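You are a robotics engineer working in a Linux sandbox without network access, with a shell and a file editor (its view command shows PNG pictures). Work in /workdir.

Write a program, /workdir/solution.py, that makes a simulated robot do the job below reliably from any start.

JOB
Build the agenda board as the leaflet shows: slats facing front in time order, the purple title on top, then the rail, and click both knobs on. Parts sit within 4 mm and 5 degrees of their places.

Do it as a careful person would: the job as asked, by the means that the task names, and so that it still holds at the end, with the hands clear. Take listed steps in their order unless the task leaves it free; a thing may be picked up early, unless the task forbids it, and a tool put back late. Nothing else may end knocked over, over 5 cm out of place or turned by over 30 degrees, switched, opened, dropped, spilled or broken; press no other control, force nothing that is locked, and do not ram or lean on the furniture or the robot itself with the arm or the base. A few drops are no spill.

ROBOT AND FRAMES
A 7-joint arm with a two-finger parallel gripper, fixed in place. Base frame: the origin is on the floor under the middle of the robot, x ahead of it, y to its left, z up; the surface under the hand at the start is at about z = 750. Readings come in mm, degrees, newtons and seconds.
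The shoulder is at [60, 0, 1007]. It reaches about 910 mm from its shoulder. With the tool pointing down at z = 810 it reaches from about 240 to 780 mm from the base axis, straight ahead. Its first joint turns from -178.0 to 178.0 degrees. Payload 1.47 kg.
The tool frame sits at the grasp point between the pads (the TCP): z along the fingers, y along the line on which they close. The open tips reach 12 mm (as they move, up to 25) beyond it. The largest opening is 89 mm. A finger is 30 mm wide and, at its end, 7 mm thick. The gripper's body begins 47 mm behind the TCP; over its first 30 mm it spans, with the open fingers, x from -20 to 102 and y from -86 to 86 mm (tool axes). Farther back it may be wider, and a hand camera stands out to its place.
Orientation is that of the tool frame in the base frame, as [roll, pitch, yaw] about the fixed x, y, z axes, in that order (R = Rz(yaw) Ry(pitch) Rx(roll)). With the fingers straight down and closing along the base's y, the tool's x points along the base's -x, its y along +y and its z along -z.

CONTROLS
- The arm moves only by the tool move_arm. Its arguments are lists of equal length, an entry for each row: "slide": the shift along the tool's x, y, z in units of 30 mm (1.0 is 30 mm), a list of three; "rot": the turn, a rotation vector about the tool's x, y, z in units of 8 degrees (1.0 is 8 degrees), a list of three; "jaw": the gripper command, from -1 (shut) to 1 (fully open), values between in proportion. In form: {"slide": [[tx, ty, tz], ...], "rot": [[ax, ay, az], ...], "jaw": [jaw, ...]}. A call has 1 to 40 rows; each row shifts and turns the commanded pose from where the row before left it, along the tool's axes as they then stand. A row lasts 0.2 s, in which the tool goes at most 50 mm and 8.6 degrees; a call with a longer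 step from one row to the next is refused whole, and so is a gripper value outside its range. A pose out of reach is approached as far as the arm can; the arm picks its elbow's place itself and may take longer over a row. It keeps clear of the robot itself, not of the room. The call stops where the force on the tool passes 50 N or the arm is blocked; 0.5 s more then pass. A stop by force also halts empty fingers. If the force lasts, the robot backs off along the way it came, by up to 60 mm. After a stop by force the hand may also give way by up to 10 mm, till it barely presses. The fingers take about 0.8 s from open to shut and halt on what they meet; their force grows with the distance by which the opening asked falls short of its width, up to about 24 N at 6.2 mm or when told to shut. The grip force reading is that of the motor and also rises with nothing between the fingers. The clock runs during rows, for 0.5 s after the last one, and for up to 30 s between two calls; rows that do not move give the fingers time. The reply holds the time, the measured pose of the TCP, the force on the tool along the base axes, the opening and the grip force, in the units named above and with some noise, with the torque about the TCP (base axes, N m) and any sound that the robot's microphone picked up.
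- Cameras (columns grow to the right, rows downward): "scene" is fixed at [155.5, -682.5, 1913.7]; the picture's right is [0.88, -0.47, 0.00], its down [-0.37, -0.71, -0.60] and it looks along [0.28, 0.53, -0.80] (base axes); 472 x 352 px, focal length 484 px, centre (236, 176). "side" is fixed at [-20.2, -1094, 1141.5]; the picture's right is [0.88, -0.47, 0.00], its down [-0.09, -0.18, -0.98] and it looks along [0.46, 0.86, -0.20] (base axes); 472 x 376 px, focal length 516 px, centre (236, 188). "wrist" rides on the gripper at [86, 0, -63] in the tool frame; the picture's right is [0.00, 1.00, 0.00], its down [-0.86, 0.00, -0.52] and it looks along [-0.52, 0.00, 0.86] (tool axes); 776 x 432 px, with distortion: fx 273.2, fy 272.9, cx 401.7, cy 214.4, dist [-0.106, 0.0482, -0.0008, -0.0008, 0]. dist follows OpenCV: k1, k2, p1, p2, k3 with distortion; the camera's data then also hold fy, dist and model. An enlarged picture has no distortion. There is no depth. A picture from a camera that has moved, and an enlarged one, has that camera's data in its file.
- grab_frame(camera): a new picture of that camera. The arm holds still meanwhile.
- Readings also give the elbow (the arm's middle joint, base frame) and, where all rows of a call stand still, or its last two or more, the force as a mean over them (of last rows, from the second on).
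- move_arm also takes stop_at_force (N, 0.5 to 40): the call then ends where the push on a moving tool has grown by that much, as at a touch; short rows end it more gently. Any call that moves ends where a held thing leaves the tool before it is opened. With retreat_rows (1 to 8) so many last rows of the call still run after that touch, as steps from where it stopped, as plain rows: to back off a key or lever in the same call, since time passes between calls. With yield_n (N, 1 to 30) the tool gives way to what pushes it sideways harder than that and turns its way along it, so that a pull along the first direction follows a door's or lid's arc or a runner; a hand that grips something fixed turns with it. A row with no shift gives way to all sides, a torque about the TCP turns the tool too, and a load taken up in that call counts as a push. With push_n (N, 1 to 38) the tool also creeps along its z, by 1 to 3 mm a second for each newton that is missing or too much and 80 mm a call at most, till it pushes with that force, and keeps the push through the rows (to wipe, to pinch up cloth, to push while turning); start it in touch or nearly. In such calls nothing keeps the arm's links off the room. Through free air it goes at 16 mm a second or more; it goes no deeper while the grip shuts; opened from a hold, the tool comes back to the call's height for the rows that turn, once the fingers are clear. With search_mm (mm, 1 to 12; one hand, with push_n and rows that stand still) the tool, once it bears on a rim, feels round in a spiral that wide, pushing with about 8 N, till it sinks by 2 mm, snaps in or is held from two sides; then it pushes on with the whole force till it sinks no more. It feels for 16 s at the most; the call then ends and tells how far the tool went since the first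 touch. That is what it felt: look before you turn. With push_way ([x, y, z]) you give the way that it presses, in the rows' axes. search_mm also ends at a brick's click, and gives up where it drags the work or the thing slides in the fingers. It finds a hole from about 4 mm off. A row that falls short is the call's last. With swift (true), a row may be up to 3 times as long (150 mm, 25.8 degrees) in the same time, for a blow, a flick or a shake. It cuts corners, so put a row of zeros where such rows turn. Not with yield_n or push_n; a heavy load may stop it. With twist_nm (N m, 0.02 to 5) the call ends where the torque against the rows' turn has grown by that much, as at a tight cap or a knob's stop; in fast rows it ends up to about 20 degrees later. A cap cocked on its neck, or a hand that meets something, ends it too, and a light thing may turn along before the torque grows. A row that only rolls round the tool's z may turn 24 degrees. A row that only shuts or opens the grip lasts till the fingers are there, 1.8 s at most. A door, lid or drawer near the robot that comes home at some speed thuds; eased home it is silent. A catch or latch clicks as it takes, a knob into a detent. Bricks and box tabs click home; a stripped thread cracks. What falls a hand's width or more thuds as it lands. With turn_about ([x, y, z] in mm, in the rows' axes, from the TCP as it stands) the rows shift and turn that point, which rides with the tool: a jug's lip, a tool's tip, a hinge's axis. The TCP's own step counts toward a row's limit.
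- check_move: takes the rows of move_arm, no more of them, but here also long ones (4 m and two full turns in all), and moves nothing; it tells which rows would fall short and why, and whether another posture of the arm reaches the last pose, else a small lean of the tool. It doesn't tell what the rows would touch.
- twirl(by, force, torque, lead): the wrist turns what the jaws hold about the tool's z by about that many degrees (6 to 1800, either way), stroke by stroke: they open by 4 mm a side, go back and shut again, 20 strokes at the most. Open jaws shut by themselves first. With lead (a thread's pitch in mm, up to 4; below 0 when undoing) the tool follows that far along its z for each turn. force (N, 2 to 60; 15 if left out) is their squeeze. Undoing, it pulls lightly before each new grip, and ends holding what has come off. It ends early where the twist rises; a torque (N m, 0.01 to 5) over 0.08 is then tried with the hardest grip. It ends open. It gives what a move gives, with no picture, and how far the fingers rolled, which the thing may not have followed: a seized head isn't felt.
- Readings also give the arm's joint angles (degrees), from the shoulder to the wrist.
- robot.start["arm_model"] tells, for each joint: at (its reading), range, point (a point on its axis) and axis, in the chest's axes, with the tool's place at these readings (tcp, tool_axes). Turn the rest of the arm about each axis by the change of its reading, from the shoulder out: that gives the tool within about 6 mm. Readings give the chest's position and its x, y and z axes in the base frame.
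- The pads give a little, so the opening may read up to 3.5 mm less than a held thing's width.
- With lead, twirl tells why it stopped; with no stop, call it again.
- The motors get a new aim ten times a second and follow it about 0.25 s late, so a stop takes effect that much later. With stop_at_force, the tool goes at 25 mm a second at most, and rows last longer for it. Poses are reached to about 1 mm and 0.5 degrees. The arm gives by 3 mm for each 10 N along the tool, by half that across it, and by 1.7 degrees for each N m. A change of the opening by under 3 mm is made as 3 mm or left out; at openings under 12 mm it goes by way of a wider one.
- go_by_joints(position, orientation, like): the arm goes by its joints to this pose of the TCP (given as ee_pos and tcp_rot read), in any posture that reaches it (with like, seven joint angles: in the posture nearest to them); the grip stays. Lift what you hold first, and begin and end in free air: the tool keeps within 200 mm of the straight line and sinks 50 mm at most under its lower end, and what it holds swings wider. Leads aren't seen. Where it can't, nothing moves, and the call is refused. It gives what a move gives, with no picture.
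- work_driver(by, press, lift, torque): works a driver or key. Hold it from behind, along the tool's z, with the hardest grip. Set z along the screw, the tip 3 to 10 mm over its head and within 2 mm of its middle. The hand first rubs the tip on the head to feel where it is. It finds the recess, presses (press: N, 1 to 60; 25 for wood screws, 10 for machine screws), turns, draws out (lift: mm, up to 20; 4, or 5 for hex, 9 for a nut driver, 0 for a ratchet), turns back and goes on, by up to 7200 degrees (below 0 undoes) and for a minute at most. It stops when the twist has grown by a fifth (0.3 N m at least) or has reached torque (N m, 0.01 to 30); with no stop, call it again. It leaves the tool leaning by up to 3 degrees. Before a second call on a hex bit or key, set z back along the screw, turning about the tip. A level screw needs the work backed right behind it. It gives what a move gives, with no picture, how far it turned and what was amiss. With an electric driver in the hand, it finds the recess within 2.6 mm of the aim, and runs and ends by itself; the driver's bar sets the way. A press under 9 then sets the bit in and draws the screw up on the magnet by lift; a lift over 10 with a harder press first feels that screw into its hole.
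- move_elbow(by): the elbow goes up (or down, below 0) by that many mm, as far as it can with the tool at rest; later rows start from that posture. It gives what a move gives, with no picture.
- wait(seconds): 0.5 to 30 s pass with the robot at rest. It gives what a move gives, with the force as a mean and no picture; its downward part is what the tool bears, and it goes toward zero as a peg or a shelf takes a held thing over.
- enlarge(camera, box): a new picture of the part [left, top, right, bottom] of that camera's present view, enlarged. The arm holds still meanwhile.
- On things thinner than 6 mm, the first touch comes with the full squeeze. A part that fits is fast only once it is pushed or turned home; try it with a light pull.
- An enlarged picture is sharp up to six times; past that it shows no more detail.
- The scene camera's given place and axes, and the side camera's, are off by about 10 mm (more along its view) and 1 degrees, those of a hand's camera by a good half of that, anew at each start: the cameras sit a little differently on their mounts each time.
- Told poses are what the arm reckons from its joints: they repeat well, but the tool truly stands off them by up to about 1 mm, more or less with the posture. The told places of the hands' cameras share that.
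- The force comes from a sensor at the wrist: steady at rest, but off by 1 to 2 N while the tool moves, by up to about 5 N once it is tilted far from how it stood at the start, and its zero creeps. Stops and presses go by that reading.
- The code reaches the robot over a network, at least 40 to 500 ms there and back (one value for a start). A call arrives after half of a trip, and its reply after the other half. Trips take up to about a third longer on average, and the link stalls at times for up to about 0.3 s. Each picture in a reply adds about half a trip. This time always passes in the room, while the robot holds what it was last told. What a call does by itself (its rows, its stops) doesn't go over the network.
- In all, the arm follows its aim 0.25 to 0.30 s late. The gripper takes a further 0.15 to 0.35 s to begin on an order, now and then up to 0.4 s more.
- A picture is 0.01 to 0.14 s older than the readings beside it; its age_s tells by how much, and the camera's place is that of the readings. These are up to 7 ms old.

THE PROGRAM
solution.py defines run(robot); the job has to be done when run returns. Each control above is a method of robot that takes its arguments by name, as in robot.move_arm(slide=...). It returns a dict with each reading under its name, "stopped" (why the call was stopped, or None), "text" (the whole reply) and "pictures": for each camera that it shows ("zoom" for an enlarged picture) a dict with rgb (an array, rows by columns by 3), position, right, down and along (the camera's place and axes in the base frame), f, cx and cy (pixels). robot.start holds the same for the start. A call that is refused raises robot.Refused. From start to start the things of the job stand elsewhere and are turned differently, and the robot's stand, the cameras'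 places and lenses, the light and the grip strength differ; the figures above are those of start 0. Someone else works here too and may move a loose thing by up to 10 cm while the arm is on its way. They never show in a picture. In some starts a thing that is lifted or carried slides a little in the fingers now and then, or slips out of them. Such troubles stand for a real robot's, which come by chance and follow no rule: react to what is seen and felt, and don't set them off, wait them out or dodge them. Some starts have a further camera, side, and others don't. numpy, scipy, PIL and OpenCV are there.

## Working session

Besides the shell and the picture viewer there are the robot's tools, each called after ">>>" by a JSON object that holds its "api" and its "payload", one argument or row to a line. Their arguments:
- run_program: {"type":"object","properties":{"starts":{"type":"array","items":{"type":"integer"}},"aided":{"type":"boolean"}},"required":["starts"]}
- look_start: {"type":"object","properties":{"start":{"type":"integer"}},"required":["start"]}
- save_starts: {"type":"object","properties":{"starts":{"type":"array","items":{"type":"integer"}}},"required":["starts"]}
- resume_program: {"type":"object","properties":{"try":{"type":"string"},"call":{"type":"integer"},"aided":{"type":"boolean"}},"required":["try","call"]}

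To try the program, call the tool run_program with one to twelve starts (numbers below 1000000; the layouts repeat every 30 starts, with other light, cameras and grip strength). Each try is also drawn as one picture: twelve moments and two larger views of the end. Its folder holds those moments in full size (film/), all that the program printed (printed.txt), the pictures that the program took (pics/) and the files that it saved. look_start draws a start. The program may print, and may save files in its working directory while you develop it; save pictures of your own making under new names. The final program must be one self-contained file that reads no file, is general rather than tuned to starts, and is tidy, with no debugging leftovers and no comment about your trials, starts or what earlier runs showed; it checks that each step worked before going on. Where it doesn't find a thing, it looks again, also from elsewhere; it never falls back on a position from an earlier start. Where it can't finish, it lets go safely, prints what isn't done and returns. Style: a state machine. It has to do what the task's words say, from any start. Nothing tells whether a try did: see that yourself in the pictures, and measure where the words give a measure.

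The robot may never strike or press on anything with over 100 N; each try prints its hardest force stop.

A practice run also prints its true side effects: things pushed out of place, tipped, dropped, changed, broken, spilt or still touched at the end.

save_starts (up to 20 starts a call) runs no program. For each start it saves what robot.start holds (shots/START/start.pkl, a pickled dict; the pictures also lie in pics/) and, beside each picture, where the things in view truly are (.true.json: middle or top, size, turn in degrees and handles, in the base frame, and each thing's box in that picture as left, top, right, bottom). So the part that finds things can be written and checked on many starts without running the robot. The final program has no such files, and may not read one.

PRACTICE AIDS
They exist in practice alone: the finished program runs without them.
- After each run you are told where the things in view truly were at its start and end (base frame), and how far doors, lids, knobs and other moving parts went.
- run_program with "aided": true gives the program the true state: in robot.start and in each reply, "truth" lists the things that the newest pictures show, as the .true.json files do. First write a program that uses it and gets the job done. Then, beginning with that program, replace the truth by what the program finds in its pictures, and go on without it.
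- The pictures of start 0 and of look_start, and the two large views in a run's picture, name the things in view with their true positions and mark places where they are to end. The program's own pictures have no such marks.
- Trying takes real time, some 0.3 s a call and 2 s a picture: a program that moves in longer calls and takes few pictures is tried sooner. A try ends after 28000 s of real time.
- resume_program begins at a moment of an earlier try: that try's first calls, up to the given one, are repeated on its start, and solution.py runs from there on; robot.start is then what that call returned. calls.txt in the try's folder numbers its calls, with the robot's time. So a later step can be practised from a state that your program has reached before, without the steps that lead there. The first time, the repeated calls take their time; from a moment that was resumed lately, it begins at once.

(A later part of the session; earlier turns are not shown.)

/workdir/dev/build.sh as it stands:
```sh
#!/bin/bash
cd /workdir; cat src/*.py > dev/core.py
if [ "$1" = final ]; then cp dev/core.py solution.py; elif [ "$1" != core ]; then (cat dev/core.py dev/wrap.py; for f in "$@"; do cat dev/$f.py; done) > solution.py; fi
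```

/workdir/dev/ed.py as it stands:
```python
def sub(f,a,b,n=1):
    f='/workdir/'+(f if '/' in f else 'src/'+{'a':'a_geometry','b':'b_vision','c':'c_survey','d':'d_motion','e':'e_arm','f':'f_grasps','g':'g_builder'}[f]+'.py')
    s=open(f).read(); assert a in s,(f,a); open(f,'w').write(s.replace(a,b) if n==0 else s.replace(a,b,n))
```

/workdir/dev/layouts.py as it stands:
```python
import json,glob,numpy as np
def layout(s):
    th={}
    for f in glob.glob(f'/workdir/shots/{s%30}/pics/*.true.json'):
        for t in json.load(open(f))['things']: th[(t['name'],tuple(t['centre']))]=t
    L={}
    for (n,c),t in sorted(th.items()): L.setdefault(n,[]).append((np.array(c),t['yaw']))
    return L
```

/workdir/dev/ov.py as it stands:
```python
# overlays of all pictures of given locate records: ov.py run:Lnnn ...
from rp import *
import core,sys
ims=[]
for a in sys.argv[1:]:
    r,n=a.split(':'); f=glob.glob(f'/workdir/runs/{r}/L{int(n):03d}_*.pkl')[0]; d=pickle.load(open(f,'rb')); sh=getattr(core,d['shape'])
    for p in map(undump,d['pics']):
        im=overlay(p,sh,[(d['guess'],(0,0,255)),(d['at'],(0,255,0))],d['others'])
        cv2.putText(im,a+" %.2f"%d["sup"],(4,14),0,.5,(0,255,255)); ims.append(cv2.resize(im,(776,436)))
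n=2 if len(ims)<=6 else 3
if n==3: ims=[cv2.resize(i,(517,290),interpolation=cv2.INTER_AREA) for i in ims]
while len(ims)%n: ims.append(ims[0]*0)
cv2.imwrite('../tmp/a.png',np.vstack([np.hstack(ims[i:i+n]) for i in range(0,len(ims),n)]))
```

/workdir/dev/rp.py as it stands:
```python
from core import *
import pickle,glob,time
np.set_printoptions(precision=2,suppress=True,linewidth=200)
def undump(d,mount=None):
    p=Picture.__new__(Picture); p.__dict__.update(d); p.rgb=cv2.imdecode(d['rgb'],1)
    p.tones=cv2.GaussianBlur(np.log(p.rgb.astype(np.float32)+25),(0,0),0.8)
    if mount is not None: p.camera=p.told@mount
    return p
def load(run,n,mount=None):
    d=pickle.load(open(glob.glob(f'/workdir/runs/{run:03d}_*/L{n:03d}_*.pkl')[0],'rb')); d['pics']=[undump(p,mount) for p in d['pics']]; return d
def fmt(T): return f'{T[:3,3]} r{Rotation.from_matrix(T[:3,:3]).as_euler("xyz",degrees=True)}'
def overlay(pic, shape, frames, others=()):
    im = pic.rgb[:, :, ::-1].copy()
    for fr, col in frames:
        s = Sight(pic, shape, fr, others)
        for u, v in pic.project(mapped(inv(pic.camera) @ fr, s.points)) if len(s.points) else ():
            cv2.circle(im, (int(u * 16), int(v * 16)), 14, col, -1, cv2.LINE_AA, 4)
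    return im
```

```bash
cd /workdir/dev; python3 scan.py '049_*'; grep -n -B12 -A25 'TROUBLE CARRY' ../runs/049_start209/log.txt | cut -c1-220; grep -v '   #' ../runs/049_start213/log.txt | sed -n 20,90p | cut -c1-160
```

```text
049_start198 elbow2 PLAN teal hop | PLAN red hop | INSERT rail:L113 d[0,1,-4] r[0,-2,0]
049_start205 elbow12 INSERT knob:L095=0.44 | INSERT knob:L099=0.53
049_start206 elbow2 
049_start207 elbow8 
049_start208 elbow8 
049_start209 elbow11 CHECK red:L070=0.51 | CARRY rail:#272  stopped in row 2: the held thing left the tool;  | !!CARRY the arm was stopped on its way
049_start210 elbow3 
049_start211 elbow8 GAUGE blue:L031=0.22 | GAUGE blue:L032 d[0,1,12] r[0,0,0] | GAUGE blue:L033=0.21 | !!FIND the knob was not found
049_start212 elbow7 PLAN teal hop
049_start213 elbow10 GAUGE post:L015 d[3,0,-5] r[0,1,0] | INSERT post:L017=0.43 | INSERT post:L018 d[2,0,18] r[0,-3,0] | INSERT post:L019=0.53 | RELEASE post:L023=0.54 | PICK post:L026=0.06 | !!PICK the post is no longer there | !!FIND the post was not found | PLAN blue hop | GAUGE knob:L119 d[0,1,5] r[0,0,0]
049_start214 elbow4 !!FIND the knob was not found
049_start228 elbow5 PLAN teal hop | PLAN red hop | PICK red:L069=0.54 | GAUGE knob:L102=0.57
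537-  L082_RAIL sup 1.00 d [0.27 0.01 0.16] r [0.   0.01 0.14] at [ 498.04 -272.27  764.25] r[  0.01  -0.01 -98.38] 0.1s
538-   #266 502.3 move8 4 [492.8, -301.9, 783.2] [179.8, -20.0, -98.1] F[0.8, -0.3, 0.4] w39.4 j[-45, 25, 15, 120, -45, 37, 103] e[190, -110, 1251]  
539-   #267 503.7 move1  [492.8, -301.9, 783.4] [179.8, -20.0, -98.2] F[0.6, -0.2, 0.6] w22.1 j[-45, 25, 15, 120, -45, 37, 103] e[190, -110, 1251]  
540-   #268 505.9 move7 12 [492.8, -302.3, 815.3] [179.9, -20.0, -98.2] F[0.5, 0.0, -1.0] w22.1 j[-46, 21, 17, 120, -40, 40, 99] e[177, -98, 1263]  
541-== GAUGE rail call 268 real 469
542-   #269 enlarge [338, 38, 467, 159] (436, 776, 3) f927.9
543-   #270 enlarge [338, 28, 467, 379] (436, 776, 3) f324.7
544-  L083_RAIL sup 0.95 d [-0.53 -0.05  0.18] r [-0.    2.79  0.12] at [ 497.68 -273.06  794.52] r[ -0.09  -2.8  -98.35] 0.1s
545-   #271 507.8 move1  [492.3, -302.2, 822.1] [179.8, -20.0, -98.1] F[1.0, 0.2, -0.7] w22.1 j[-46, 20, 17, 120, -40, 40, 98] e[174, -95, 1265]  
546-== CARRY rail call 271 real 472
547-  route [array([ 494., -302.,  873.]), array([ 489., -118., 1052.]), array([ 489.,   52., 1002.])] 0.2s
548-   #272 509.3 move2  [492.5, -301.9, 873.3] [179.9, -20.0, -98.2] F[0.7, 0.2, 0.4] w0.0 j[-46, 14, 18, 119, -33, 46, 92] e[155, -76, 1279]  stopped in row 2: the held thing left the tool; the commanded pose is 
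549:!! TROUBLE CARRY the arm was stopped on its way
550-== RECOVER rail call 272 real 473
551-   #273 510.9 move1  [492.6, -301.8, 873.3] [179.9, -20.0, -98.2] F[0.7, 0.2, 0.4] w40.1 j[-46, 14, 18, 119, -33, 46, 92] e[155, -76, 1279]  
552-   #274 512.1 move2  [492.6, -301.5, 900.2] [179.9, -20.0, -98.1] F[0.5, -0.1, 0.4] w40.1 j[-47, 12, 19, 118, -31, 49, 90] e[146, -66, 1284]  
553-== SURVEY rail call 274 real 474
554-   #275 513.7 move1  [492.6, -301.5, 900.3] [179.9, -20.0, -98.1] F[0.7, -0.2, 0.4] w88.7 j[-47, 12, 19, 118, -31, 49, 90] e[146, -66, 1284]  
555-  route [array([ 522., -305., 1164.])] 0.1s
556-   #276 516.5 move10  [521.1, -304.7, 1164.6] [179.7, -28.2, -33.0] F[0.1, 0.4, -0.4] w88.7 j[-46, -6, 12, 102, 2, 56, -2] e[80, -6, 1304]  
557-   #277 grab_frame  (432, 776, 3) f273.2
558-  route [array([ 357.,   26., 1162.])] 0.0s
559-   #278 520.3 move10  [355.4, 26.5, 1163.1] [-179.9, -29.9, 5.2] F[0.1, 0.2, -0.7] w88.7 j[-13, -58, 8, 138, 14, 71, -13] e[-155, 56, 1205]  
560-   #279 grab_frame  (432, 776, 3) f273.2
561-  route [array([ 523.,  371., 1164.])] 0.0s
562-   #280 523.5 move10  [521.0, 371.1, 1165.3] [179.8, -27.5, 38.8] F[-0.6, 0.3, -0.6] w88.7 j[-6, 3, 47, 92, -3, 58, 2] e[115, 32, 1298]  
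563-   #281 grab_frame  (432, 776, 3) f273.2
564-  spot metal (500,-282,81) (480,-381,79) (523,-185,74) (465,-480,81) (579,-90,53) 2.8s
565-  spot metal (497,-278,81) (481,-379,81) (515,-180,79) (880,379,178) (796,291,88) 2.6s
566-  spot black (571,-340,0) (568,-268,0) (799,17,0) (553,-115,0) (802,116,0) 0.6s
567-== FIND rail call 281 real 489
568-  route [array([ 412.,   28., 1029.])] 0.0s
569-   #282 532.0 move10  [410.6, 28.1, 1030.2] [-179.8, -45.0, 4.4] F[-0.7, 0.3, 0.0] w88.7 j[-8, -60, 16, 169, 30, 27, -20] e[-164, 47, 1198]  
570-   #283 enlarge [263, 121, 589, 215] (436, 776, 3) f622.5
571-   #284 enlarge [299, 163, 527, 283] (436, 776, 3) f906.6
572-  L084_PLINTH sup 0.84 d [-0.39 -0.19  0.12] r [ 0.   -0.   -0.05] at [515.38  20.73 750.13] r[  0.   -0.  -93.1] 0.1s
573-  L085_POST sup 0.92 d [-0.12 -0.11  0.  ] r [-0.01 -0.01 -0.06] at [510.04 -85.62 757.5 ] r[-0.01 -0.01 86.89] 0.1s
574-  L086_POST sup 0.97 d [ 0.58  0.17 -0.  ] r [-0.01  0.02  0.17] at [521.32 125.65 757.51] r[ -0.01   0.02 -92.88] 0.1s
  spot metal (533,-61,65) (576,31,65) (498,526,76) (998,201,2) (596,-568,95) 13.1s
  spot black (709,-118,0) (664,-268,0) (664,-472,0) (421,272,0) (784,-277,0) 2.2s
  spot blue (497,510,77) (514,589,77) (479,431,77) (532,668,77) (212,683,172) 8.9s
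  spot teal (595,485,77) (613,564,77) (577,405,80) (550,330,72) (598,643,100) 7.1s
  spot green (429,525,77) (412,446,77) (447,604,77) (394,367,77) (483,684,66) 6.5s
  spot yellow (524,480,77) (506,401,77) (546,559,74) (675,-492,95) (682,-587,92) 8.2s
  spot orange (400,532,77) (418,611,77) (384,451,80) (502,573,163) (612,540,163) 7.0s
  spot red (557,478,77) (577,557,74) (539,399,77) (564,-336,69) (594,-261,69) 7.8s
  spot purple (463,517,74) (444,439,77) (485,595,74) (426,360,77) (519,675,66) 5.0s
== FIND post call 15 real 114
  route [array([ 561.,  -11., 1034.])] 0.0s
  L009_POST sup 0.84 d [-1.16 -6.01 -0.12] r [ 0.05 -0.16  2.91] at [682.41 -15.71 755.88] r[ 0.04 -0.16 86.25] 4.0s
  L010_POST sup 0.59 d [-1.17 -6.14 -0.09] r [-0.03 -0.18  2.73] at [682.7  -15.7  755.91] r[  0.04   0.18 -93.93] 3.0s
  route [array([ 569.,   37., 1034.])] 0.0s
  L011_POST sup 0.84 d [ 0.96  3.5  -0.15] r [0.01 0.1  2.8 ] at [687.01  44.25 755.85] r[  0.01   0.1  -93.86] 0.7s
  L012_POST sup 0.47 d [0.86 4.3  0.41] r [-0.1   0.04  2.53] at [687.6   44.18 756.41] r[ 0.1  -0.04 85.87] 0.8s
== PLAN post call 19 real 132
  grasp [  0.     0.   188.62] r[180. -20. 180.] lean 0.0 direct True
== PICK post call 19 real 132
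  route [array([ 687.,   44., 1009.])] 0.0s
  L013_POST sup 0.87 d [-0.98  0.47  0.14] r [-0.16 -0.06  0.07] at [687.22  45.1  755.99] r[ -0.15   0.03 -93.8 ] 0.6s
== GAUGE post call 25 real 141
  L014_POST sup 0.65 d [0.06 1.34 0.74] r [0.33 1.1  0.07] at [688.24  48.03 793.79] r[ -0.24   1.13 -93.78] 1.1s
  L015_POST sup 0.61 d [ 2.88  0.5  -5.34] r [0.   0.53 0.05] at [688.55  48.96 799.83] r[  0.09   0.56 -93.75] 1.8s
  L016_POST sup 0.65 d [-0.41  1.2   0.51] r [0.33 1.26 0.08] at [688.27  48.06 794.04] r[ -0.23   1.09 -93.74] 0.5s
== CARRY post call 27 real 147
  route [array([ 580.,  179., 1000.])] 0.0s
== INSERT post call 28 real 152
  L017_POST sup 0.43 d [-0.27  0.55  0.08] r [-0.22 -1.02  0.01] at [574.54 177.02 809.88] r[  0.26  -1.01 158.18] 0.6s
  L018_POST sup 0.87 d [ 2.09  0.2  17.88] r [-0.45 -2.67  0.01] at [571.1  177.83 792.23] r[  0.49  -2.67 158.16] 1.7s
  L019_POST sup 0.53 d [ 0.19  1.25 -0.06] r [-0.09 -0.08  0.06] at [574.61 176.88 810.74] r[  0.41  -1.33 158.2 ] 0.5s
  L020_PLINTH sup 0.97 d [-0.58 -0.73  0.76] r [ 0.01  0.01 -0.04] at [554.66 264.19 750.79] r[ -0.    -0.02 158.  ] 0.0s
== RELEASE post call 34 real 167
  L021_POST sup 0.87 d [-0.37  0.09  1.86] r [ 0.02  0.08 -0.07] at [653.68 224.39 758.01] r[ -0.14   0.37 158.1 ] 0.5s
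  L022_POST sup 0.86 d [-0.54  0.09  2.17] r [ 0.02  0.17 -0.08] at [653.82 224.32 757.7 ] r[ -0.14   0.46 158.11] 1.0s
  L023_POST sup 0.54 d [ 1.17  1.23 -0.26] r [-0.13 -1.08  0.03] at [653.87 224.23 778.69] r[ -0.12   0.64 158.07] 0.4s
== CHECK post call 38 real 175
  route [array([ 612.,  265., 1064.])] 0.0s
  L024_PLINTH sup 0.91 d [-0.07  0.09 -0.18] r [-0.02 -0.06 -0.05] at [555.23 264.77 749.82] r[ -0.02  -0.06 157.98] 0.1s
  L025_POST sup 0.86 d [-0.48 -0.37  0.39] r [-0.04 -0.11  0.08] at [653.94 225.52 757.88] r[ -0.04  -0.11 158.11] 0.5s
== FIND post call 42 real 180
== PLAN post call 42 real 180
  grasp [  0.     0.   187.22] r[180. -10.   0.] lean 0.0 direct True
== PICK post call 42 real 180
  route [array([ 683.,  -16., 1008.])] 0.0s
  L026_POST sup 0.06 d [-3.77 -2.31  0.05] r [ 0.01 -0.02 -1.11] at [684.47 -19.59 755.93] r[ 0.05 -0.17 85.14] 0.5s
!! TROUBLE PICK the post is no longer there
== RECOVER post call 45 real 184
== FIND post call 45 real 184
  route [array([ 567.,  -13., 1034.])] 0.0s
  L027_POST sup 0.05 d [-35.32  18.46   0.  ] r [-0.   -0.    0.24] at [661.68 -49.74 755.88] r[ 0.04 -0.16 86.49] 0.7s
  L028_POST sup 0.11 d [-32.79  31.38   0.  ] r [-0.   -0.   17.52] at [648.88 -46.41 755.88] r[ -0.04   0.16 -76.24] 0.7s
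  route [array([ 580.,  -46., 1034.])] 0.0s
  L029_POST sup 0.12 d [-29.99  27.11   0.01] r [0.03 0.01 1.08] at [682.38 -95.23 756.01] r[  0.03   0.01 115.68] 0.6s
  L030_POST sup 0.18 d [-6.53 30.45  0.01] r [ -0.    -0.   -17.66] at [669.62 -75.24 756.01] r[  0.     0.   -83.07] 1.1s
  route [array([ 554.,   -2., 1034.])] 0.0s
  L031_POST sup 0.06 d [ 28.49 -29.17   0.  ] r [ 0.    0.   -0.15] at [654.96 -40.12 756.  ] r[  0.     0.   -65.56] 0.7s
  L032_POST sup 0.00 d [-0.  0.  0.] r [ 0.  0. -0.] at [669.62  -2.08 756.  ] r[  0.     0.   114.59] 0.6s
  route [array([ 556.,   28., 1034.])] 0.0s
  L033_POST sup 0.00 d [0. 0. 0.] r [0. 0. 0.] at [671.42  34.15 756.  ] r[ 0.   0.  62.5] 0.8s
  L034_POST sup 0.00 d [0. 0. 0.] r [0. 0. 0.] at [671.42  34.15 756.  ] r[   0.     0.  -117.5] 0.6s
  route [array([ 585.,   72., 1034.])] 0.0s
  L035_POST sup 0.05 d [-28.09 -20.92   0.01] r [  0.    -0.   -14.39] at [693.54 121.94 756.01] r[   0.     -0.   -131.88] 0.6s
  L036_POST sup 0.11 d [-30.99 -15.65   0.01] r [  0.    -0.   -11.57] at [699.55 122.07 756.01] r[-0.    0.   50.93] 0.6s
!! TROUBLE FIND the post was not found
== RECOVER post call 56 real 202
== SURVEY post call 56 real 202
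  route [array([ 522., -305., 1164.])] 0.0s
  route [array([ 357.,   26., 1162.])] 0.0s
  route [array([ 523.,  371., 1164.])] 0.0s
  spot wood (594,106,31) (554,88,21) (413,570,73) (559,430,167) (394,490,83) 0.9s
```

View /workdir/runs/049_start213/film.png

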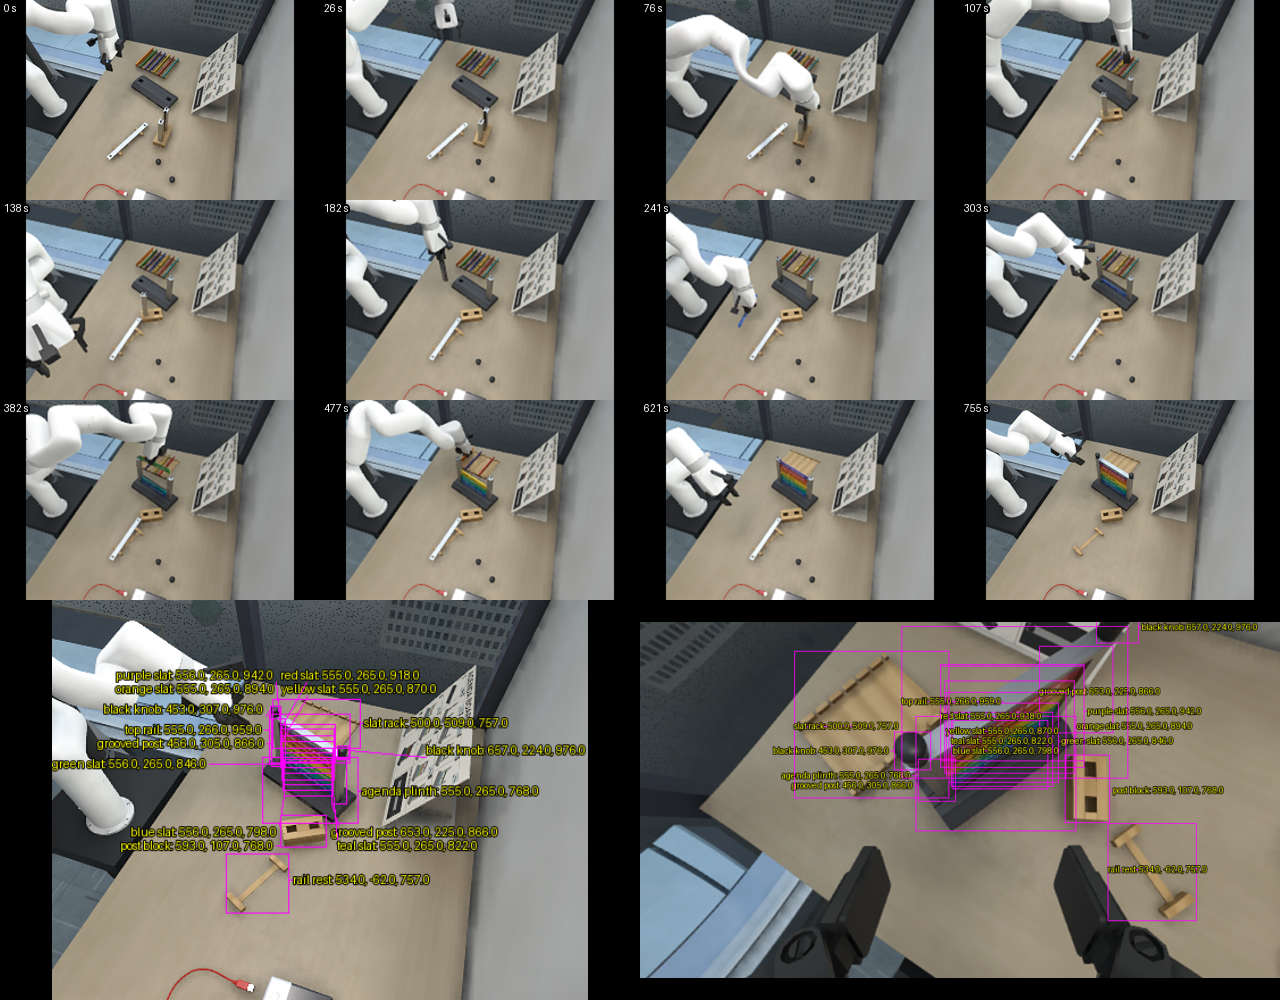

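```bash
cd /workdir/dev; sed -n '/== PICK post call 19/,/== RELEASE post/p' ../runs/049_start213/log.txt | cut -c1-200; timeout 100 python3 ov.py 049_start213:14 049_start213:15 049_start213:18
```

```text
== PICK post call 19 real 132
   #20 62.8 move1  [568.3, 37.6, 1034.4] [-179.8, -34.4, 3.9] F[0.2, 0.1, -0.1] w34.0 j[17, -16, -12, 136, -7, 25, 6] e[35, -19, 1303]  
  route [array([ 687.,   44., 1009.])] 0.0s
   #21 66.4 move13  [687.1, 44.8, 1009.3] [179.9, -19.8, 86.4] F[0.2, 0.4, -0.4] w34.0 j[15, 34, -28, 69, 35, 84, -100] e[260, 27, 1225]  
   #22 enlarge [335, 190, 465, 300] (436, 776, 3) f1065.7
  L013_POST sup 0.87 d [-0.98  0.47  0.14] r [-0.16 -0.06  0.07] at [687.22  45.1  755.99] r[ -0.15   0.03 -93.8 ] 0.6s
   #23 71.0 move14 4 [687.5, 45.7, 944.2] [179.9, -19.8, 86.3] F[0.1, 0.2, -0.1] w34.0 j[16, 35, -26, 78, 36, 75, -104] e[264, 33, 1221]  
   #24 72.7 move1  [687.4, 45.5, 944.5] [179.9, -19.8, 86.3] F[-0.1, 0.3, 0.2] w18.0 j[16, 35, -26, 78, 36, 75, -104] e[264, 33, 1222]  
   #25 75.3 move8 12 [687.4, 44.8, 983.0] [179.9, -19.8, 86.3] F[-0.3, -0.1, -1.3] w18.0 j[16, 34, -28, 73, 36, 80, -102] e[261, 32, 1224]  
== GAUGE post call 25 real 141
   #26 enlarge [336, 184, 466, 256] (436, 776, 3) f1616.5
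   #27 enlarge [334, 197, 463, 400] (436, 776, 3) f560.8
  L014_POST sup 0.65 d [0.06 1.34 0.74] r [0.33 1.1  0.07] at [688.24  48.03 793.79] r[ -0.24   1.13 -93.78] 1.1s
  L015_POST sup 0.61 d [ 2.88  0.5  -5.34] r [0.   0.53 0.05] at [688.55  48.96 799.83] r[  0.09   0.56 -93.75] 1.8s
  L016_POST sup 0.65 d [-0.41  1.2   0.51] r [0.33 1.26 0.08] at [688.27  48.06 794.04] r[ -0.23   1.09 -93.74] 0.5s
== CARRY post call 27 real 147
  route [array([ 580.,  179., 1000.])] 0.0s
   #28 83.0 move14  [579.4, 178.2, 999.2] [179.6, -18.7, -21.6] F[0.0, -0.1, -1.2] w18.0 j[66, 6, -45, 111, -11, 52, 50] e[122, 49, 1294]  
== INSERT post call 28 real 152
   #29 enlarge [285, 131, 417, 238] (436, 776, 3) f1085.4
   #30 enlarge [338, 195, 467, 400] (436, 776, 3) f555.5
  L017_POST sup 0.43 d [-0.27  0.55  0.08] r [-0.22 -1.02  0.01] at [574.54 177.02 809.88] r[  0.26  -1.01 158.18] 0.6s
  L018_POST sup 0.87 d [ 2.09  0.2  17.88] r [-0.45 -2.67  0.01] at [571.1  177.83 792.23] r[  0.49  -2.67 158.16] 1.7s
  L019_POST sup 0.53 d [ 0.19  1.25 -0.06] r [-0.09 -0.08  0.06] at [574.61 176.88 810.74] r[  0.41  -1.33 158.2 ] 0.5s
  L020_PLINTH sup 0.97 d [-0.58 -0.73  0.76] r [ 0.01  0.01 -0.04] at [554.66 264.19 750.79] r[ -0.    -0.02 158.  ] 0.0s
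   #31 87.3 move1  [578.8, 179.4, 1016.6] [179.6, -18.7, -21.6] F[0.1, 0.2, -1.5] w18.0 j[66, 5, -44, 109, -12, 55, 50] e[119, 45, 1295]  
   #32 92.3 move20 4 [651.7, 227.4, 996.8] [-179.7, -21.7, -22.0] F[-0.1, -0.2, -1.1] w18.0 j[58, 24, -40, 92, 0, 53, 45] e[172, 117, 1257]  
   #33 93.6 move2  [650.6, 226.7, 997.1] [-179.7, -21.7, -22.0] F[-0.1, 0.2, -1.1] w18.0 j[58, 24, -40, 92, 0, 53, 45] e[171, 116, 1258]  
   #34 95.9 move7 5 [651.3, 226.6, 967.0] [-179.7, -21.7, -22.0] F[-0.6, -0.4, 3.2] w18.0 j[58, 26, -39, 96, 1, 48, 46] e[175, 121, 1254]  
== RELEASE post call 34 real 167
```

View /workdir/tmp/a.png

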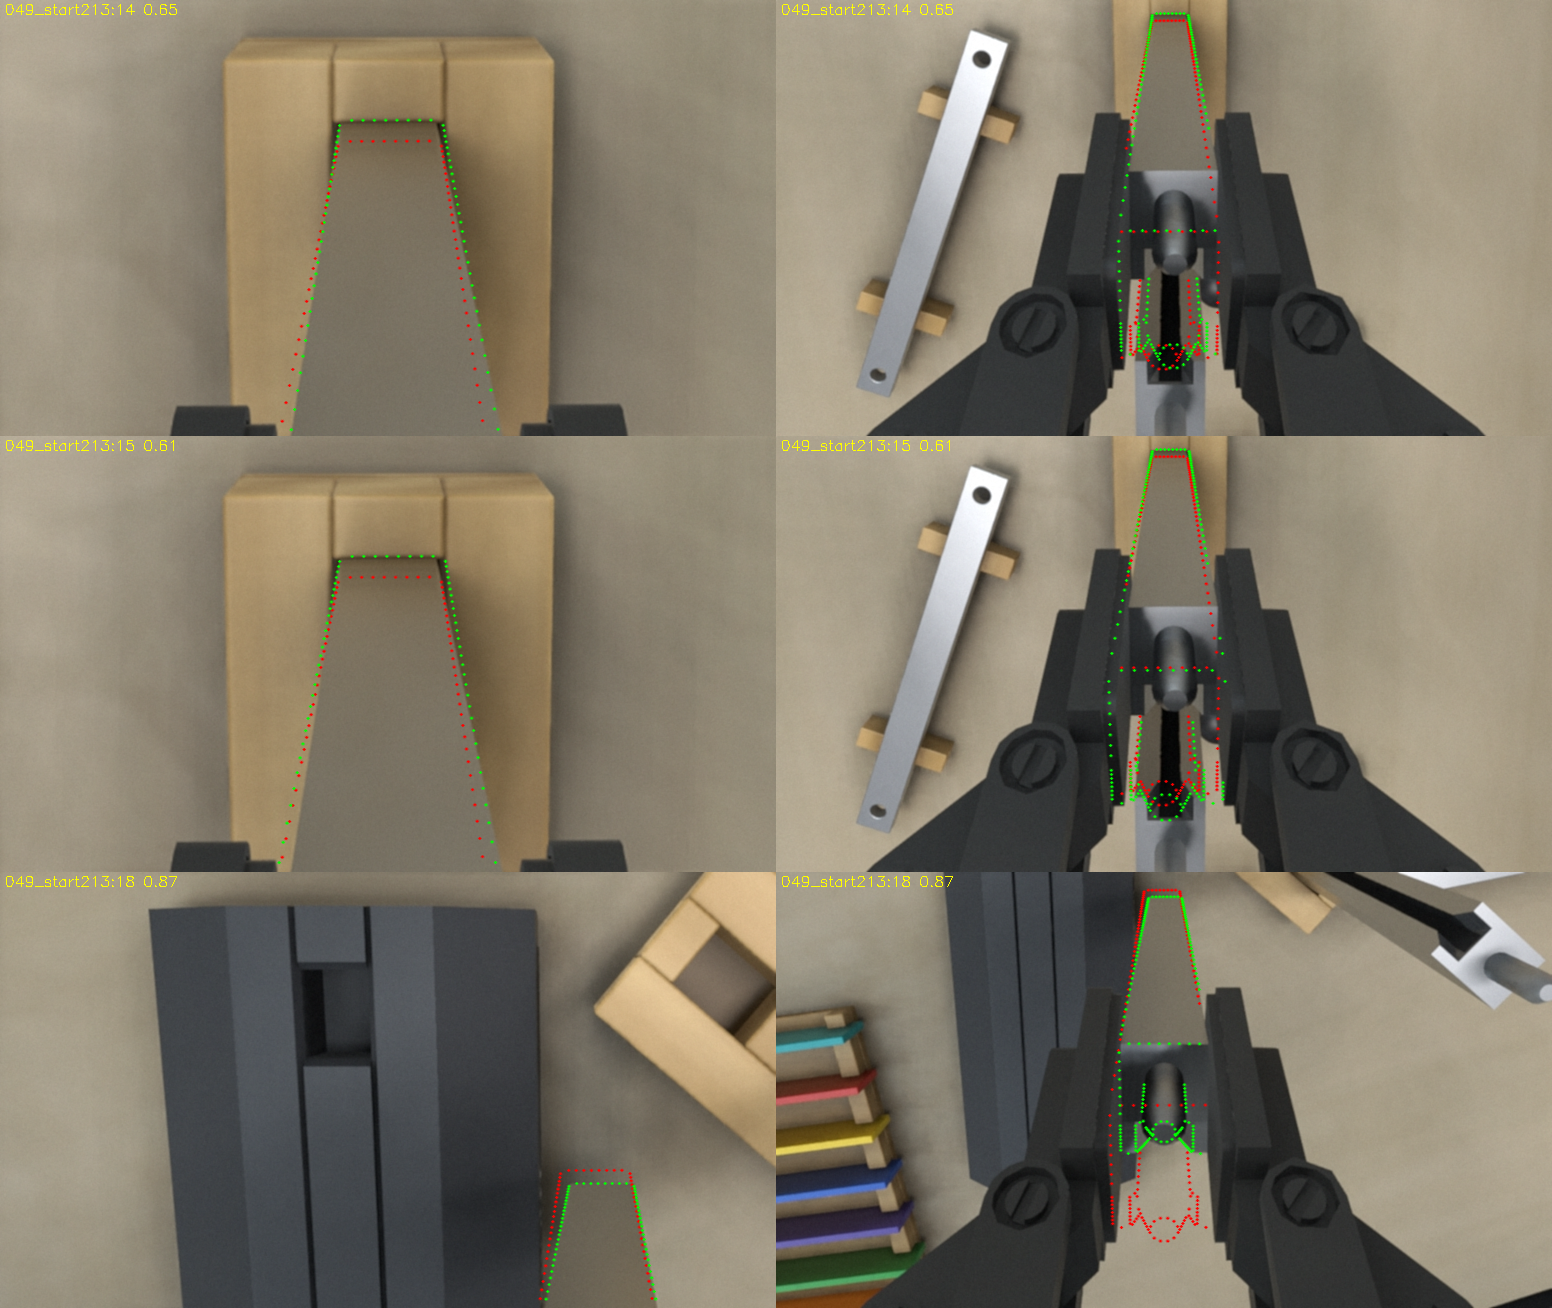

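```bash
cd /workdir; cat src/e_arm.py | sed -n 1,155p; grep -n "\.lift" src/*.py
```

```text
# ----------------------------------------------------------------------------------- arm

class Trouble(Exception):
    """A step did not work."""


class Arm:
    """The robot's controls in terms of poses: `tool` is where the tool is, `aim` where it was sent."""

    def __init__(self, robot):
        self.robot = robot
        self.sounds = ""
        self.bias = np.eye(4)                          # the steady error of the pose readings
        self._note(robot.start)
        self.aim, self.opening = self.tool, FULL_OPENING
        self.mount = np.eye(4)
        self.wide_angle = Picture(robot.start["pictures"]["wrist"], self.mount)
        self.lens = inv(self.tool) @ self.wide_angle.told
        self.pairs = [(self.reading, self.wide_angle.told)]

    def _note(self, reply):
        self.reading = np.eye(4)
        self.reading[:3, :3] = Rotation.from_euler("xyz", reply["tcp_rot"], degrees=True).as_matrix()
        self.tool = pose(reply["ee_pos"]) @ self.bias @ self.reading
        self.reading[:3, 3] = reply["ee_pos"]
        self.width, self.elbow = reply["width"], np.array(reply["elbow"])
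        self.joints, self.load = np.array(reply["joint angles"], float), -reply["contact_force"][2]
        self.sounds += str(reply.get("heard", ""))

    @property
    def flipped(self):
        return abs(self.joints[4]) > 90 and self.joints[5] < 0

    @property
    def twisted(self):
        return self.flipped or abs(self.joints[2]) > 60

    @property
    def elbow_drift(self):
        """How far the elbow has swung from the place for which routes are planned."""
        return norm(self.elbow - posture(self.tool)[1])

    def follow(self, poses, **options):
        """Sends the tool through the poses, one a row; false if it was stopped on the way."""
        for first in range(0, len(poses), 40):
            rows = np.array(poses[first:first + 40])
            steps = inv(np.array([self.aim, *rows[:-1]])) @ rows
            reply = self.robot.move_arm(slide=(steps[:, :3, 3] / 30).tolist(),
                                        rot=[(turn_of(step) / 8).tolist() for step in steps],
                                        jaw=[2 * self.opening / FULL_OPENING - 1] * len(rows), **options)
            self._note(reply)
            if reply["stopped"] or "leant on" in reply["text"]:
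                way = np.vstack([line_between(start, goal, 0.25, 0.25)
                                 for start, goal in zip([self.aim, *rows], rows)])
                misses = way - self.tool
                self.aim = way[norm(misses[:, :3, :3], axis=(1, 2)).argmin()]
                self.aim[:3, 3] = way[norm(misses[:, :3, 3], axis=1).argmin(), :3, 3]
                return False
            self.aim = rows[-1]
        return True

    def slide(self, *goals, step=40.0, **options):
        """Goes in straight lines through the goals, `step` mm a row."""
        return self.follow([row for start, goal in zip([self.aim, *goals], goals)
                            for row in line_between(start, goal, step, min(8.0, step))], **options)

    def settle(self, goal, focus=(0, 0, 0)):
        """Shifts the aim until the tool's point `focus` stands where `goal` puts it. The arm
        turns in steps of half a degree, so only shifts can do that."""
        for gain in (1.0, 0.6):
            error = mapped(goal, focus) - mapped(self.tool, focus)
            if norm(error) < 0.85:
                break
            self.follow([pose(gain * error) @ self.aim] * 2)

    def travel(self, goal, obstacles, load=NOTHING):
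        """Goes to the goal on a free route, with the boxes `load` in the hand."""
        task = self.aim, goal, np.concatenate([finger_boxes(self.width), load]), obstacles
        legs = plan_route(*task) or plan_detour(*task)
        if legs is None:
            raise Trouble("there is no free route")
        for poses in legs:
            if not self.slide(*poses[::-2][::-1], step=48.0):
                raise Trouble("the arm was stopped on its way")
        if self.elbow_drift > 90:
            self._note(self.robot.move_elbow(by=200))
        if np.greater(difference(self.tool, goal), (2.5, 1.0)).any():
            self.follow([self.aim] * 3)
        if np.greater(difference(self.tool, goal), (3, 1.2)).any():
            self.aim = self.tool
            self.slide(goal, step=10)
        error = (self.tool - goal)[:3, 3]
        self.aim = pose(error * (1.0 if norm(error) > 3 else 0.3)) @ self.aim
        if norm(error) > 8:
            raise Trouble("the arm fell short")

    def wipe(self, shift):
        """Moves by the shift, bearing lightly on whatever is under the fingertips."""
        self.slide(shift @ self.aim, step=2.5, push_n=float(np.clip(3.5 - self.load, 2, 9)),
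                   push_way=(-self.aim[2, :3]).tolist())
        self.aim = self.tool

    def rise_to(self, height):
        if height > self.aim[2, 3] + 1:
            self.slide(within_reach(raised(self.aim, height - self.aim[2, 3])), step=20)

    def leave(self, height):
        """Takes the open fingers off a part and up to that height."""
        if on_its_side(self.aim):
            self.slide(withdrawn(self.aim, 35), step=10)
        self.rise_to(height)

    def unfold(self, goal):
        """Rises and, if it can, goes by the joints to the goal, so that the elbow is up."""
        self.rise_to(goal[2, 3])
        orientation = Rotation.from_matrix(goal[:3, :3]).as_euler("xyz", degrees=True)
        with contextlib.suppress(self.robot.Refused):
            for _ in range(2):
                like = self.joints.copy()
                like[::2] = azimuth(goal[:3, 3]), 0, 0, wrist_roll(goal)
                self._note(self.robot.go_by_joints(position=goal[:3, 3].tolist(),
                                                   orientation=orientation.tolist(), like=like.tolist()))
                self.aim = goal
                if self.elbow_drift < 20:
                    break

    def set_opening(self, opening):
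        if opening != self.opening:
            self.opening = opening
            self.follow([self.aim])

    def _reconcile(self):
        """Fits the camera's place on the tool and the bias of the readings to all the pairs of a
        reading and a camera pose so far, so that both tell the same place of the tool."""
        errors = [inv(reading) @ camera @ inv(self.lens) for reading, camera in self.pairs]
        terms = [np.c_[np.eye(3), reading[:3, :3].T] for reading, _ in self.pairs]
        values = [np.c_[error[:3, 3], turn_of(error)] for error in errors]
        fit = np.linalg.lstsq(np.vstack([*terms, 0.6 * np.eye(6)[3:]]),
                              np.vstack([*values, np.zeros((3, 2))]), rcond=None)[0]
        self.lens, self.bias = pose(*fit[:3].T) @ self.lens, pose(*fit[3:].T)

    def _picture(self, data, margin=0.0):
        picture = Picture(data, self.mount)
        if difference(self.tool @ self.lens, picture.told)[0] < 2.5:
            self.pairs.append((self.reading, picture.told))
            self._reconcile()
        self.tool = picture.told @ inv(self.lens)
        picture.hand = list(self.tool @ grown([*finger_boxes(self.width), HAND_BODY[0]], margin))
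        return picture

    def wide_picture(self):
        return self._picture(self.robot.grab_frame(camera="wrist")["pictures"]["wrist"], 6.0)

src/g_builder.py:552:                source, cost = easiest(kind, grip, grip.tipped(at), kind.lift, obstacles, clutter,
src/g_builder.py:634:        lift = max(headroom(goal @ hand, move.clutter, kind.lift),
src/g_builder.py:635:                   headroom(move.source @ kind.shape.boxes, self.things(besides=move.source), kind.lift))
src/g_builder.py:872:                place, strained = easiest(kind, grip, place, kind.lift + 15, obstacles)
src/g_builder.py:889:            self.travel(raised(place, self.kind.lift + 15) @ inv(self.held))
src/g_builder.py:893:        self.approach(raised(place, self.kind.lift) @ inv(self.held))
```

```bash
cd /workdir; cat src/d_motion.py; cat dev/sink.py; cd dev; python3 sink.py | tail -30
```

```text
# --------------------------------------------------------------------------------- reach

SHOULDER = np.array([60.0, 0.0, 1007.0])
UPPER_ARM, FOREARM, ELBOW_OFFSET, WRIST_OFFSET, HAND_LENGTH = 297.6, 351.1, 77.5, 76.0, 247.0
LEAST_STRETCH, MOST_STRETCH, MOST_ROLL, NEAREST_EYE = 190.0, 641.0, 163.0, 280.0
LEAST_BEND, SAFE_BEND = 2.0, 12.0
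FULL_OPENING, FINGER_REACH = 89.0, 25.0
DOWN = rolled(180)
HAND_BODY = np.array([box((-30, 30), (-52, 52), (-100, -47)), box((-38, 38), (-52, 52), (-154, -100)),
                      box((-56, -33), (-17, 17), (-122, -84)), box((-38, 38), (-38, 38), (-200, -154)),
                      pose((92.7, 0, -74), (0, -31, 0)) @ box((-14, 14), (-22, 22), (-14, 14)),
                      pose((65, 0, -105), (0, -42, 0)) @ box((-36, 36), (-15, 15), (-7, 7))])


def finger_boxes(opening):
    """The fingers and their links in the tool frame; the tips draw back as they open."""
    half = opening / 2
    tip = FINGER_REACH - 13 * (opening / FULL_OPENING) ** 2
    sections = [((half, half + 9), (tip - 12, tip)), ((half, half + 13), (tip - 40, tip - 12)),
                ((0.6 * half + 4, half + 28), (-36, tip - 40)), ((8, 0.7 * half + 55), (-57, -32))]
    return np.array([box((-15, 15), side * np.array(ys), zs) for ys, zs in sections for side in (1, -1)])


def aimed(position, heading, tilt):
    """The tool pointing down with its camera toward `heading`, then tilted that way."""
    return level(*position, heading) @ DOWN @ pitched(tilt)


def heading_of(tool):
    return bearing((tool[0, 0] - tool[1, 1], tool[1, 0] + tool[0, 1]))


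def on_its_side(tool):
    """Whether one finger is above the other."""
    return abs(tool[2, 1]) > 0.7


def withdrawn(tool, distance):
    """The tool drawn off a part: upward, unless a finger is under the part."""
    return tool @ level(z=-1.3 * distance) if on_its_side(tool) else raised(tool, distance)


def azimuth(point):
    return bearing(point - SHOULDER)


def stretch(tools):
    """The least distance from shoulder to wrist with which the tool poses are reached."""
    axis = tools[..., :3, 2]
    back = SHOULDER - tools[..., :3, 3] + HAND_LENGTH * axis
    return norm(back - WRIST_OFFSET * across(back, axis), axis=-1)


def posture(tools):
    """With the elbow up: the wrist, the elbow, the way from the tool's axis to the wrist, and the
    way from there along the forearm."""
    axis = tools[..., :3, 2]
    top = tools[..., :3, 3] - HAND_LENGTH * axis
    forearm_end = SHOULDER
    for _ in range(3):
        offset = across(forearm_end - top, axis)
        wrist = top + WRIST_OFFSET * offset
        line, length = unit(wrist - SHOULDER), norm(wrist - SHOULDER, axis=-1, keepdims=True)
        foot = np.clip((length + (UPPER_ARM ** 2 - FOREARM ** 2) / length) / 2, -UPPER_ARM, UPPER_ARM)
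        elbow = SHOULDER + foot * line + np.sqrt(UPPER_ARM ** 2 - foot ** 2) * across(UP, line)
        forearm_end = elbow + ELBOW_OFFSET * across(elbow - SHOULDER + UP, unit(wrist - elbow))
    return wrist, elbow, offset, unit(forearm_end - wrist)


def wrist_roll(tools):
    """The last joint's angle, which is zero with the camera facing away from the robot."""
    offset = posture(tools)[2]
    return np.degrees(np.arctan2((offset * tools[..., :3, 1]).sum(axis=-1),
                                 -(offset * tools[..., :3, 0]).sum(axis=-1)))


def wrist_bend(tools):
    """The angle between forearm and tool; a little below zero, the wrist may flip over."""
    _, _, offset, forearm = posture(tools)
    return np.degrees(np.arctan2((forearm * offset).sum(axis=-1),
                                 -(forearm * tools[..., :3, 2]).sum(axis=-1)))


def spare_reach(tools):
    """How far the poses are from the arm's limits: mm of stretch or degrees of roll."""
    span = stretch(tools)
    return min(MOST_STRETCH - span.max(), span.min() - LEAST_STRETCH,
               MOST_ROLL - np.abs(wrist_roll(tools)).max())


def within_reach(tools):
    """The poses, drawn toward or away from the robot as far as the arm's stretch needs."""
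    tools = tools.copy()
    for _ in range(6):
        span = stretch(tools)[..., None]
        outward = across(tools[..., :3, 3] - SHOULDER, UP)
        tools[..., :3, 3] += outward * (np.clip(span, LEAST_STRETCH, MOST_STRETCH) - span)
    return tools


def link_boxes(start, end, upward, width, height, overhang):
    along = unit(end - start)
    upward = across(upward, along)
    length = norm(end - start, axis=-1, keepdims=True) / 2 + overhang
    boxes = np.tile(np.eye(4), (len(along), 1, 1))
    boxes[:, :3] = np.stack([along * length, np.cross(upward, along) * width, upward * height,
                             (start + end) / 2], axis=-1)
    return boxes


def arm_boxes(tools):
    """For each tool pose the boxes of the links. The forearm swings out to one side of the wrist."""
    wrist, elbow, offset, forearm = posture(tools)
    side = np.cross(offset, tools[:, :3, 2])
    bulge = wrist + 50 * side
    return np.stack([link_boxes(wrist - WRIST_OFFSET * offset, wrist, tools[:, :3, 2], 55, 47, 40),
                     link_boxes(bulge, bulge + 105 * forearm, np.cross(side, forearm), 60, 48, 42),
                     link_boxes(wrist, elbow, UP, 58, 48, 0),
                     link_boxes(elbow, SHOULDER, UP, 65, 55, 0)], axis=1)


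def body_boxes(tools, carried):
    """For each tool pose the boxes of arm and hand; `carried` adds boxes in the tool frame."""
    return np.concatenate([tools[:, None] @ np.concatenate([HAND_BODY, carried]), arm_boxes(tools)], axis=1)


def line_between(start, goal, step, turn_step, unwind=False):
    """Poses after `start` up to `goal`. With `unwind` the tool turns about the vertical the
    way round that keeps the last joint off its stop, else the short way."""
    turn = 0.0
    if unwind:
        wanted = azimuth(goal[:3, 3]) - azimuth(start[:3, 3]) - wrist_roll(goal) + wrist_roll(start)
        turn = wanted + wrapped(heading_of(goal) - heading_of(start) - wanted)
    lean = turn_of(inv(start) @ level(yaw=-turn) @ goal)
    way = goal[:3, 3] - start[:3, 3]
    count = int(max(norm(way) / step, (abs(turn) + norm(lean)) / turn_step)) + 1
    shares = np.arange(1, count + 1)[:, None] / count
    poses = np.tile(np.eye(4), (count, 1, 1))
    poses[:, :3, :3] = (Rotation.from_rotvec(shares * turn * UP, degrees=True).as_matrix()
                        @ start[:3, :3] @ Rotation.from_rotvec(shares * lean, degrees=True).as_matrix())
    poses[:, :3, 3] = start[:3, 3] + shares * way
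    return poses


def plan_route(start, goal, carried, obstacles, margin=18.0):
    """The shortest route by up to two waypoints that keeps clear of the obstacles, as legs of
    poses; None if there is none. Near a tight end, that end's own gap is enough. No detour
    leads toward the back of the table, where the leaflet stands, and none flips the wrist."""
    ends = np.array([start, goal])
    end_gaps = gaps(body_boxes(ends, carried), obstacles)
    least_bend = min(SAFE_BEND, wrist_bend(ends).min() - 3)

    def leg(first, last):
        poses = within_reach(line_between(first, last, 20.0, 4.0, unwind=True))
        poses[-1] = last
        if wrist_bend(poses).min() < least_bend or (np.abs(np.diff(wrist_roll(poses))) > 90).any():
            return None
        away = norm(poses[:, None, :3, 3] - ends[:, :3, 3], axis=-1)
        needed = np.minimum(margin, (end_gaps - 1 + 0.1 * away).min(axis=1))
        return poses if (gaps(body_boxes(poses, carried), obstacles) >= needed).all() else None

    shifts = np.array([(0, 0, height) + side * toward(90 + angle) for height in (0, 50, 110, 220)
                       for side, count in ((0, 1), (70, 5), (170, 5))
                       for angle in np.arange(count) * 45.0])
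    options = [np.array([end, *within_reach(np.array([pose(shift) @ end for shift in shifts[1:]]))])
               for end in ends]
    leaving = functools.cache(lambda k: leg(start, options[0][k]))
    arriving = functools.cache(lambda k: leg(options[1][k], goal))
    detours = norm(shifts * (1.5, 1.5, 1), axis=1)
    lengths = (detours[:, None] + detours
               + norm(options[0][:, None, :3, 3] - options[1][:, :3, 3], axis=-1))
    tried = 0
    for out, back in zip(*np.unravel_index(np.argsort(lengths, axis=None), lengths.shape)):
        if (out and leaving(out) is None) or (back and arriving(back) is None):
            continue
        middle = leg(options[0][out], options[1][back])
        if middle is not None:
            return [leaving(out)] * bool(out) + [middle] + [arriving(back)] * bool(back)
        tried += 1
        if tried > 1500:
            break
    return None


def plan_detour(start, goal, carried, obstacles):
    """A route by way of a high place at which the tool points down; None if there is none."""
    place = np.array([480.0, goal[1, 3] / 2, 1150.0])
    via = aimed(place, azimuth(place) - wrist_roll(goal), 0)
    there, onward = plan_route(start, via, carried, obstacles), plan_route(via, goal, carried, obstacles)
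    return there and onward and there + onward
import glob,re,numpy as np,sys
names="blue teal green yellow orange red purple".split()
N=lambda s:[float(x) for x in s.split()]
rows=[]
for f in sorted(glob.glob('/workdir/runs/0*/log.txt')):
    run=f.split('/')[-2]
    if int(run[:3])<22: continue
    st=nm=''; cur=None
    for l in open(f):
        if l.startswith('=='):
            p=l.split(); st,nm=p[1],p[2]
            if st=='RELEASE' and cur and nm in names and cur.get('z'): cur['nm']=nm; rows.append(cur); cur=None
        m=re.match(r'  grasp \[(.*?)\] r\[(.*?)\] lean (\S+)',l)
        if m: cur=dict(run=run,fz=N(m[1])[2],tilt=N(m[2])[1],fits=[])
        if cur is None: continue
        m=re.match(r'  L(\d+)_SLAT sup ([\d.]+) d \[(.*?)\]',l)
        if m and st in('GAUGE','INSERT'): cur['fits'].append((st[0],int(m[1]),float(m[2]),N(m[3])))
        m=re.match(r'   #\d+ \S+ move\d+ (5|9) \[(.*?)\]',l)
        if m and st=='INSERT': cur['z']=float(m[2].split(',')[2])
print(len(rows))
s=np.array([r['z']-(786+24*names.index(r['nm'])+r['fz']) for r in rows]); print('sink pct',np.percentile(s,[0,5,50,90,95,100]).round(1))
d=np.array([r['fits'][0][3][0] for r,x in zip(rows,s) if x<2]); print('along, no slide',np.percentile(d,[0,1,5,50,95,99,100]).round(2))
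d=np.array([[f for f in r['fits'] if f[0]=='I'][0][3][0] for r,x in zip(rows,s) if x<2]); print('along at insert, no slide',np.percentile(d,[0,1,5,50,95,99,100]).round(2))
for r,x in zip(rows,s):
    if x>2.5 or max(abs(f[3][0]) for f in r['fits'])>1.8: print(r['run'][:3],r['run'][9:],r['nm'][:3],f"t{r['tilt']:.0f} sink {x:.1f} |",' '.join(f"{f[0]}{f[2]:.2f}({f[3][0]:.1f},{f[3][2]:.0f})" for f in r['fits'])[:150])
along, no slide [-3.07 -0.86 -0.56 -0.01  0.56  0.97  2.25]
along at insert, no slide [-1.52 -0.8  -0.54 -0.03  0.56  0.95  1.64]
025 11 yel t-20 sink 4.3 | G0.63(0.1,0) G1.00(0.0,6) G0.74(0.1,-0) I1.00(-0.4,0)
025 13 red t-20 sink -4.1 | G1.00(2.2,-0) G0.94(-0.0,-7) G1.00(1.5,-0) I1.00(0.5,-0)
025 4 blu t-25 sink 2.8 | G1.00(0.0,0) I1.00(0.3,0)
027 115 pur t-20 sink 2.8 | G1.00(-0.9,0) I1.00(0.6,0)
027 117 ora t-20 sink 2.9 | G1.00(-0.2,-0) I0.97(-0.2,0)
029 123 gre t-20 sink 4.5 | G1.00(-0.1,0) I1.00(-0.6,0)
032 27 blu t-20 sink 2.5 | G0.97(-0.7,-0) G1.00(-2.8,0) G0.94(0.0,9) G0.84(-2.0,0) I1.00(-0.3,0)
032 9 blu t-20 sink 0.2 | G1.00(-3.1,0) G0.97(-0.0,12) G1.00(-2.9,0) I1.00(-0.1,-0)
032 9 tea t-20 sink 4.9 | G0.74(-0.2,0) G0.74(-0.0,1) G0.74(0.3,-0) I1.00(-0.2,0)
033 4 blu t-20 sink 3.9 | G0.68(-0.1,0) G0.73(-0.0,0) G0.68(0.5,0) I0.71(0.1,0) I0.71(0.0,-0) I0.83(0.3,0)
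034 14 blu t-20 sink 4.5 | G0.90(-0.4,0) I0.97(-0.1,0)
034 18 blu t-20 sink 3.1 | G1.00(0.1,0) I1.00(-0.3,-0)
034 18 tea t-20 sink 3.2 | G1.00(-0.7,0) I1.00(0.1,-0)
034 23 tea t-20 sink 3.2 | G1.00(-0.2,-0) I0.90(0.0,0)
035 139 yel t-20 sink 3.2 | G1.00(-0.1,-0) I1.00(-0.2,0)
035 142 gre t-20 sink 2.7 | G1.00(-0.5,-0) I0.97(-0.8,-0)
042 141 blu t-20 sink 3.9 | G0.83(-0.3,-0) I0.94(-0.3,0)
042 154 blu t-20 sink -0.2 | G1.00(1.7,-0) G1.00(-0.0,-4) G1.00(1.9,-0) I0.97(0.1,-0)
043 160 ora t-20 sink 3.5 | G0.73(-0.1,0) G0.68(-0.0,0) G0.68(-0.5,0) I0.93(-0.5,0)
043 163 ora t-20 sink 3.3 | G1.00(-0.4,-0) I1.00(-0.5,0)
044 176 blu t-20 sink 4.0 | G0.68(-0.1,-0) G0.68(0.0,0) G0.62(0.1,-0) I1.00(-0.8,0)
045 184 pur t-20 sink 2.7 | G0.74(-0.1,-0) G0.78(-0.0,0) G0.74(-0.3,0) I0.87(-0.4,-0)
045 186 ora t-20 sink 2.7 | G0.71(0.2,-0) G0.71(0.0,-1) G0.71(0.1,-0) I0.97(-0.9,-0)
045 187 yel t-20 sink -0.5 | G1.00(-1.8,0) G1.00(-0.0,7) G1.00(-2.2,0) I1.00(-0.2,-0)
045 187 ora t-20 sink -0.0 | G1.00(-2.7,-0) G0.97(0.0,11) G1.00(-2.0,-0) I1.00(-0.1,-0)
049 209 blu t-20 sink 3.2 | G1.00(-0.1,0) I0.97(-0.9,0)
049 211 tea t-20 sink 3.2 | G1.00(0.0,0) I0.94(-0.7,-0)
049 214 blu t-25 sink 8.0 | G1.00(0.1,0) I0.84(0.5,0)
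```

```bash
cd /workdir/dev; cat > e1.py <<'E'
from ed import sub
sub('f', 'symmetries=(0,), lift=39,', 'symmetries=(0,), lift=60,')
sub('f', '# the rise that takes it clear of where it lay', '# the rise that takes it clear of where it lay, even if it slides')
E
python3 e1.py; ./build.sh; timeout 560 python3 t11.py 3 18 25 28 2>&1 | tail -30
```

```text
3 5s eye[ 119. -170.  385.] f-0.28 blue*(t8 o0 l0 sp74) @[380.  40. 750.]z1 0.7s 
18 5s eye[ 119. -170.  385.] f-0.28 teal*(t8 o0 l4 sp17) @[ 620. -360.  750.]z1 0.6s yellow(t20 o8 l8 sp7) red*(t8 o0 l0 sp29) @[ 620. -360.  750.]z1 0.8s 
25 3s eye[ 119. -170.  385.] f-0.28 teal(t20 o8 l8 sp20) 
28 2s eye[ 119. -170.  385.] f-0.28 
```

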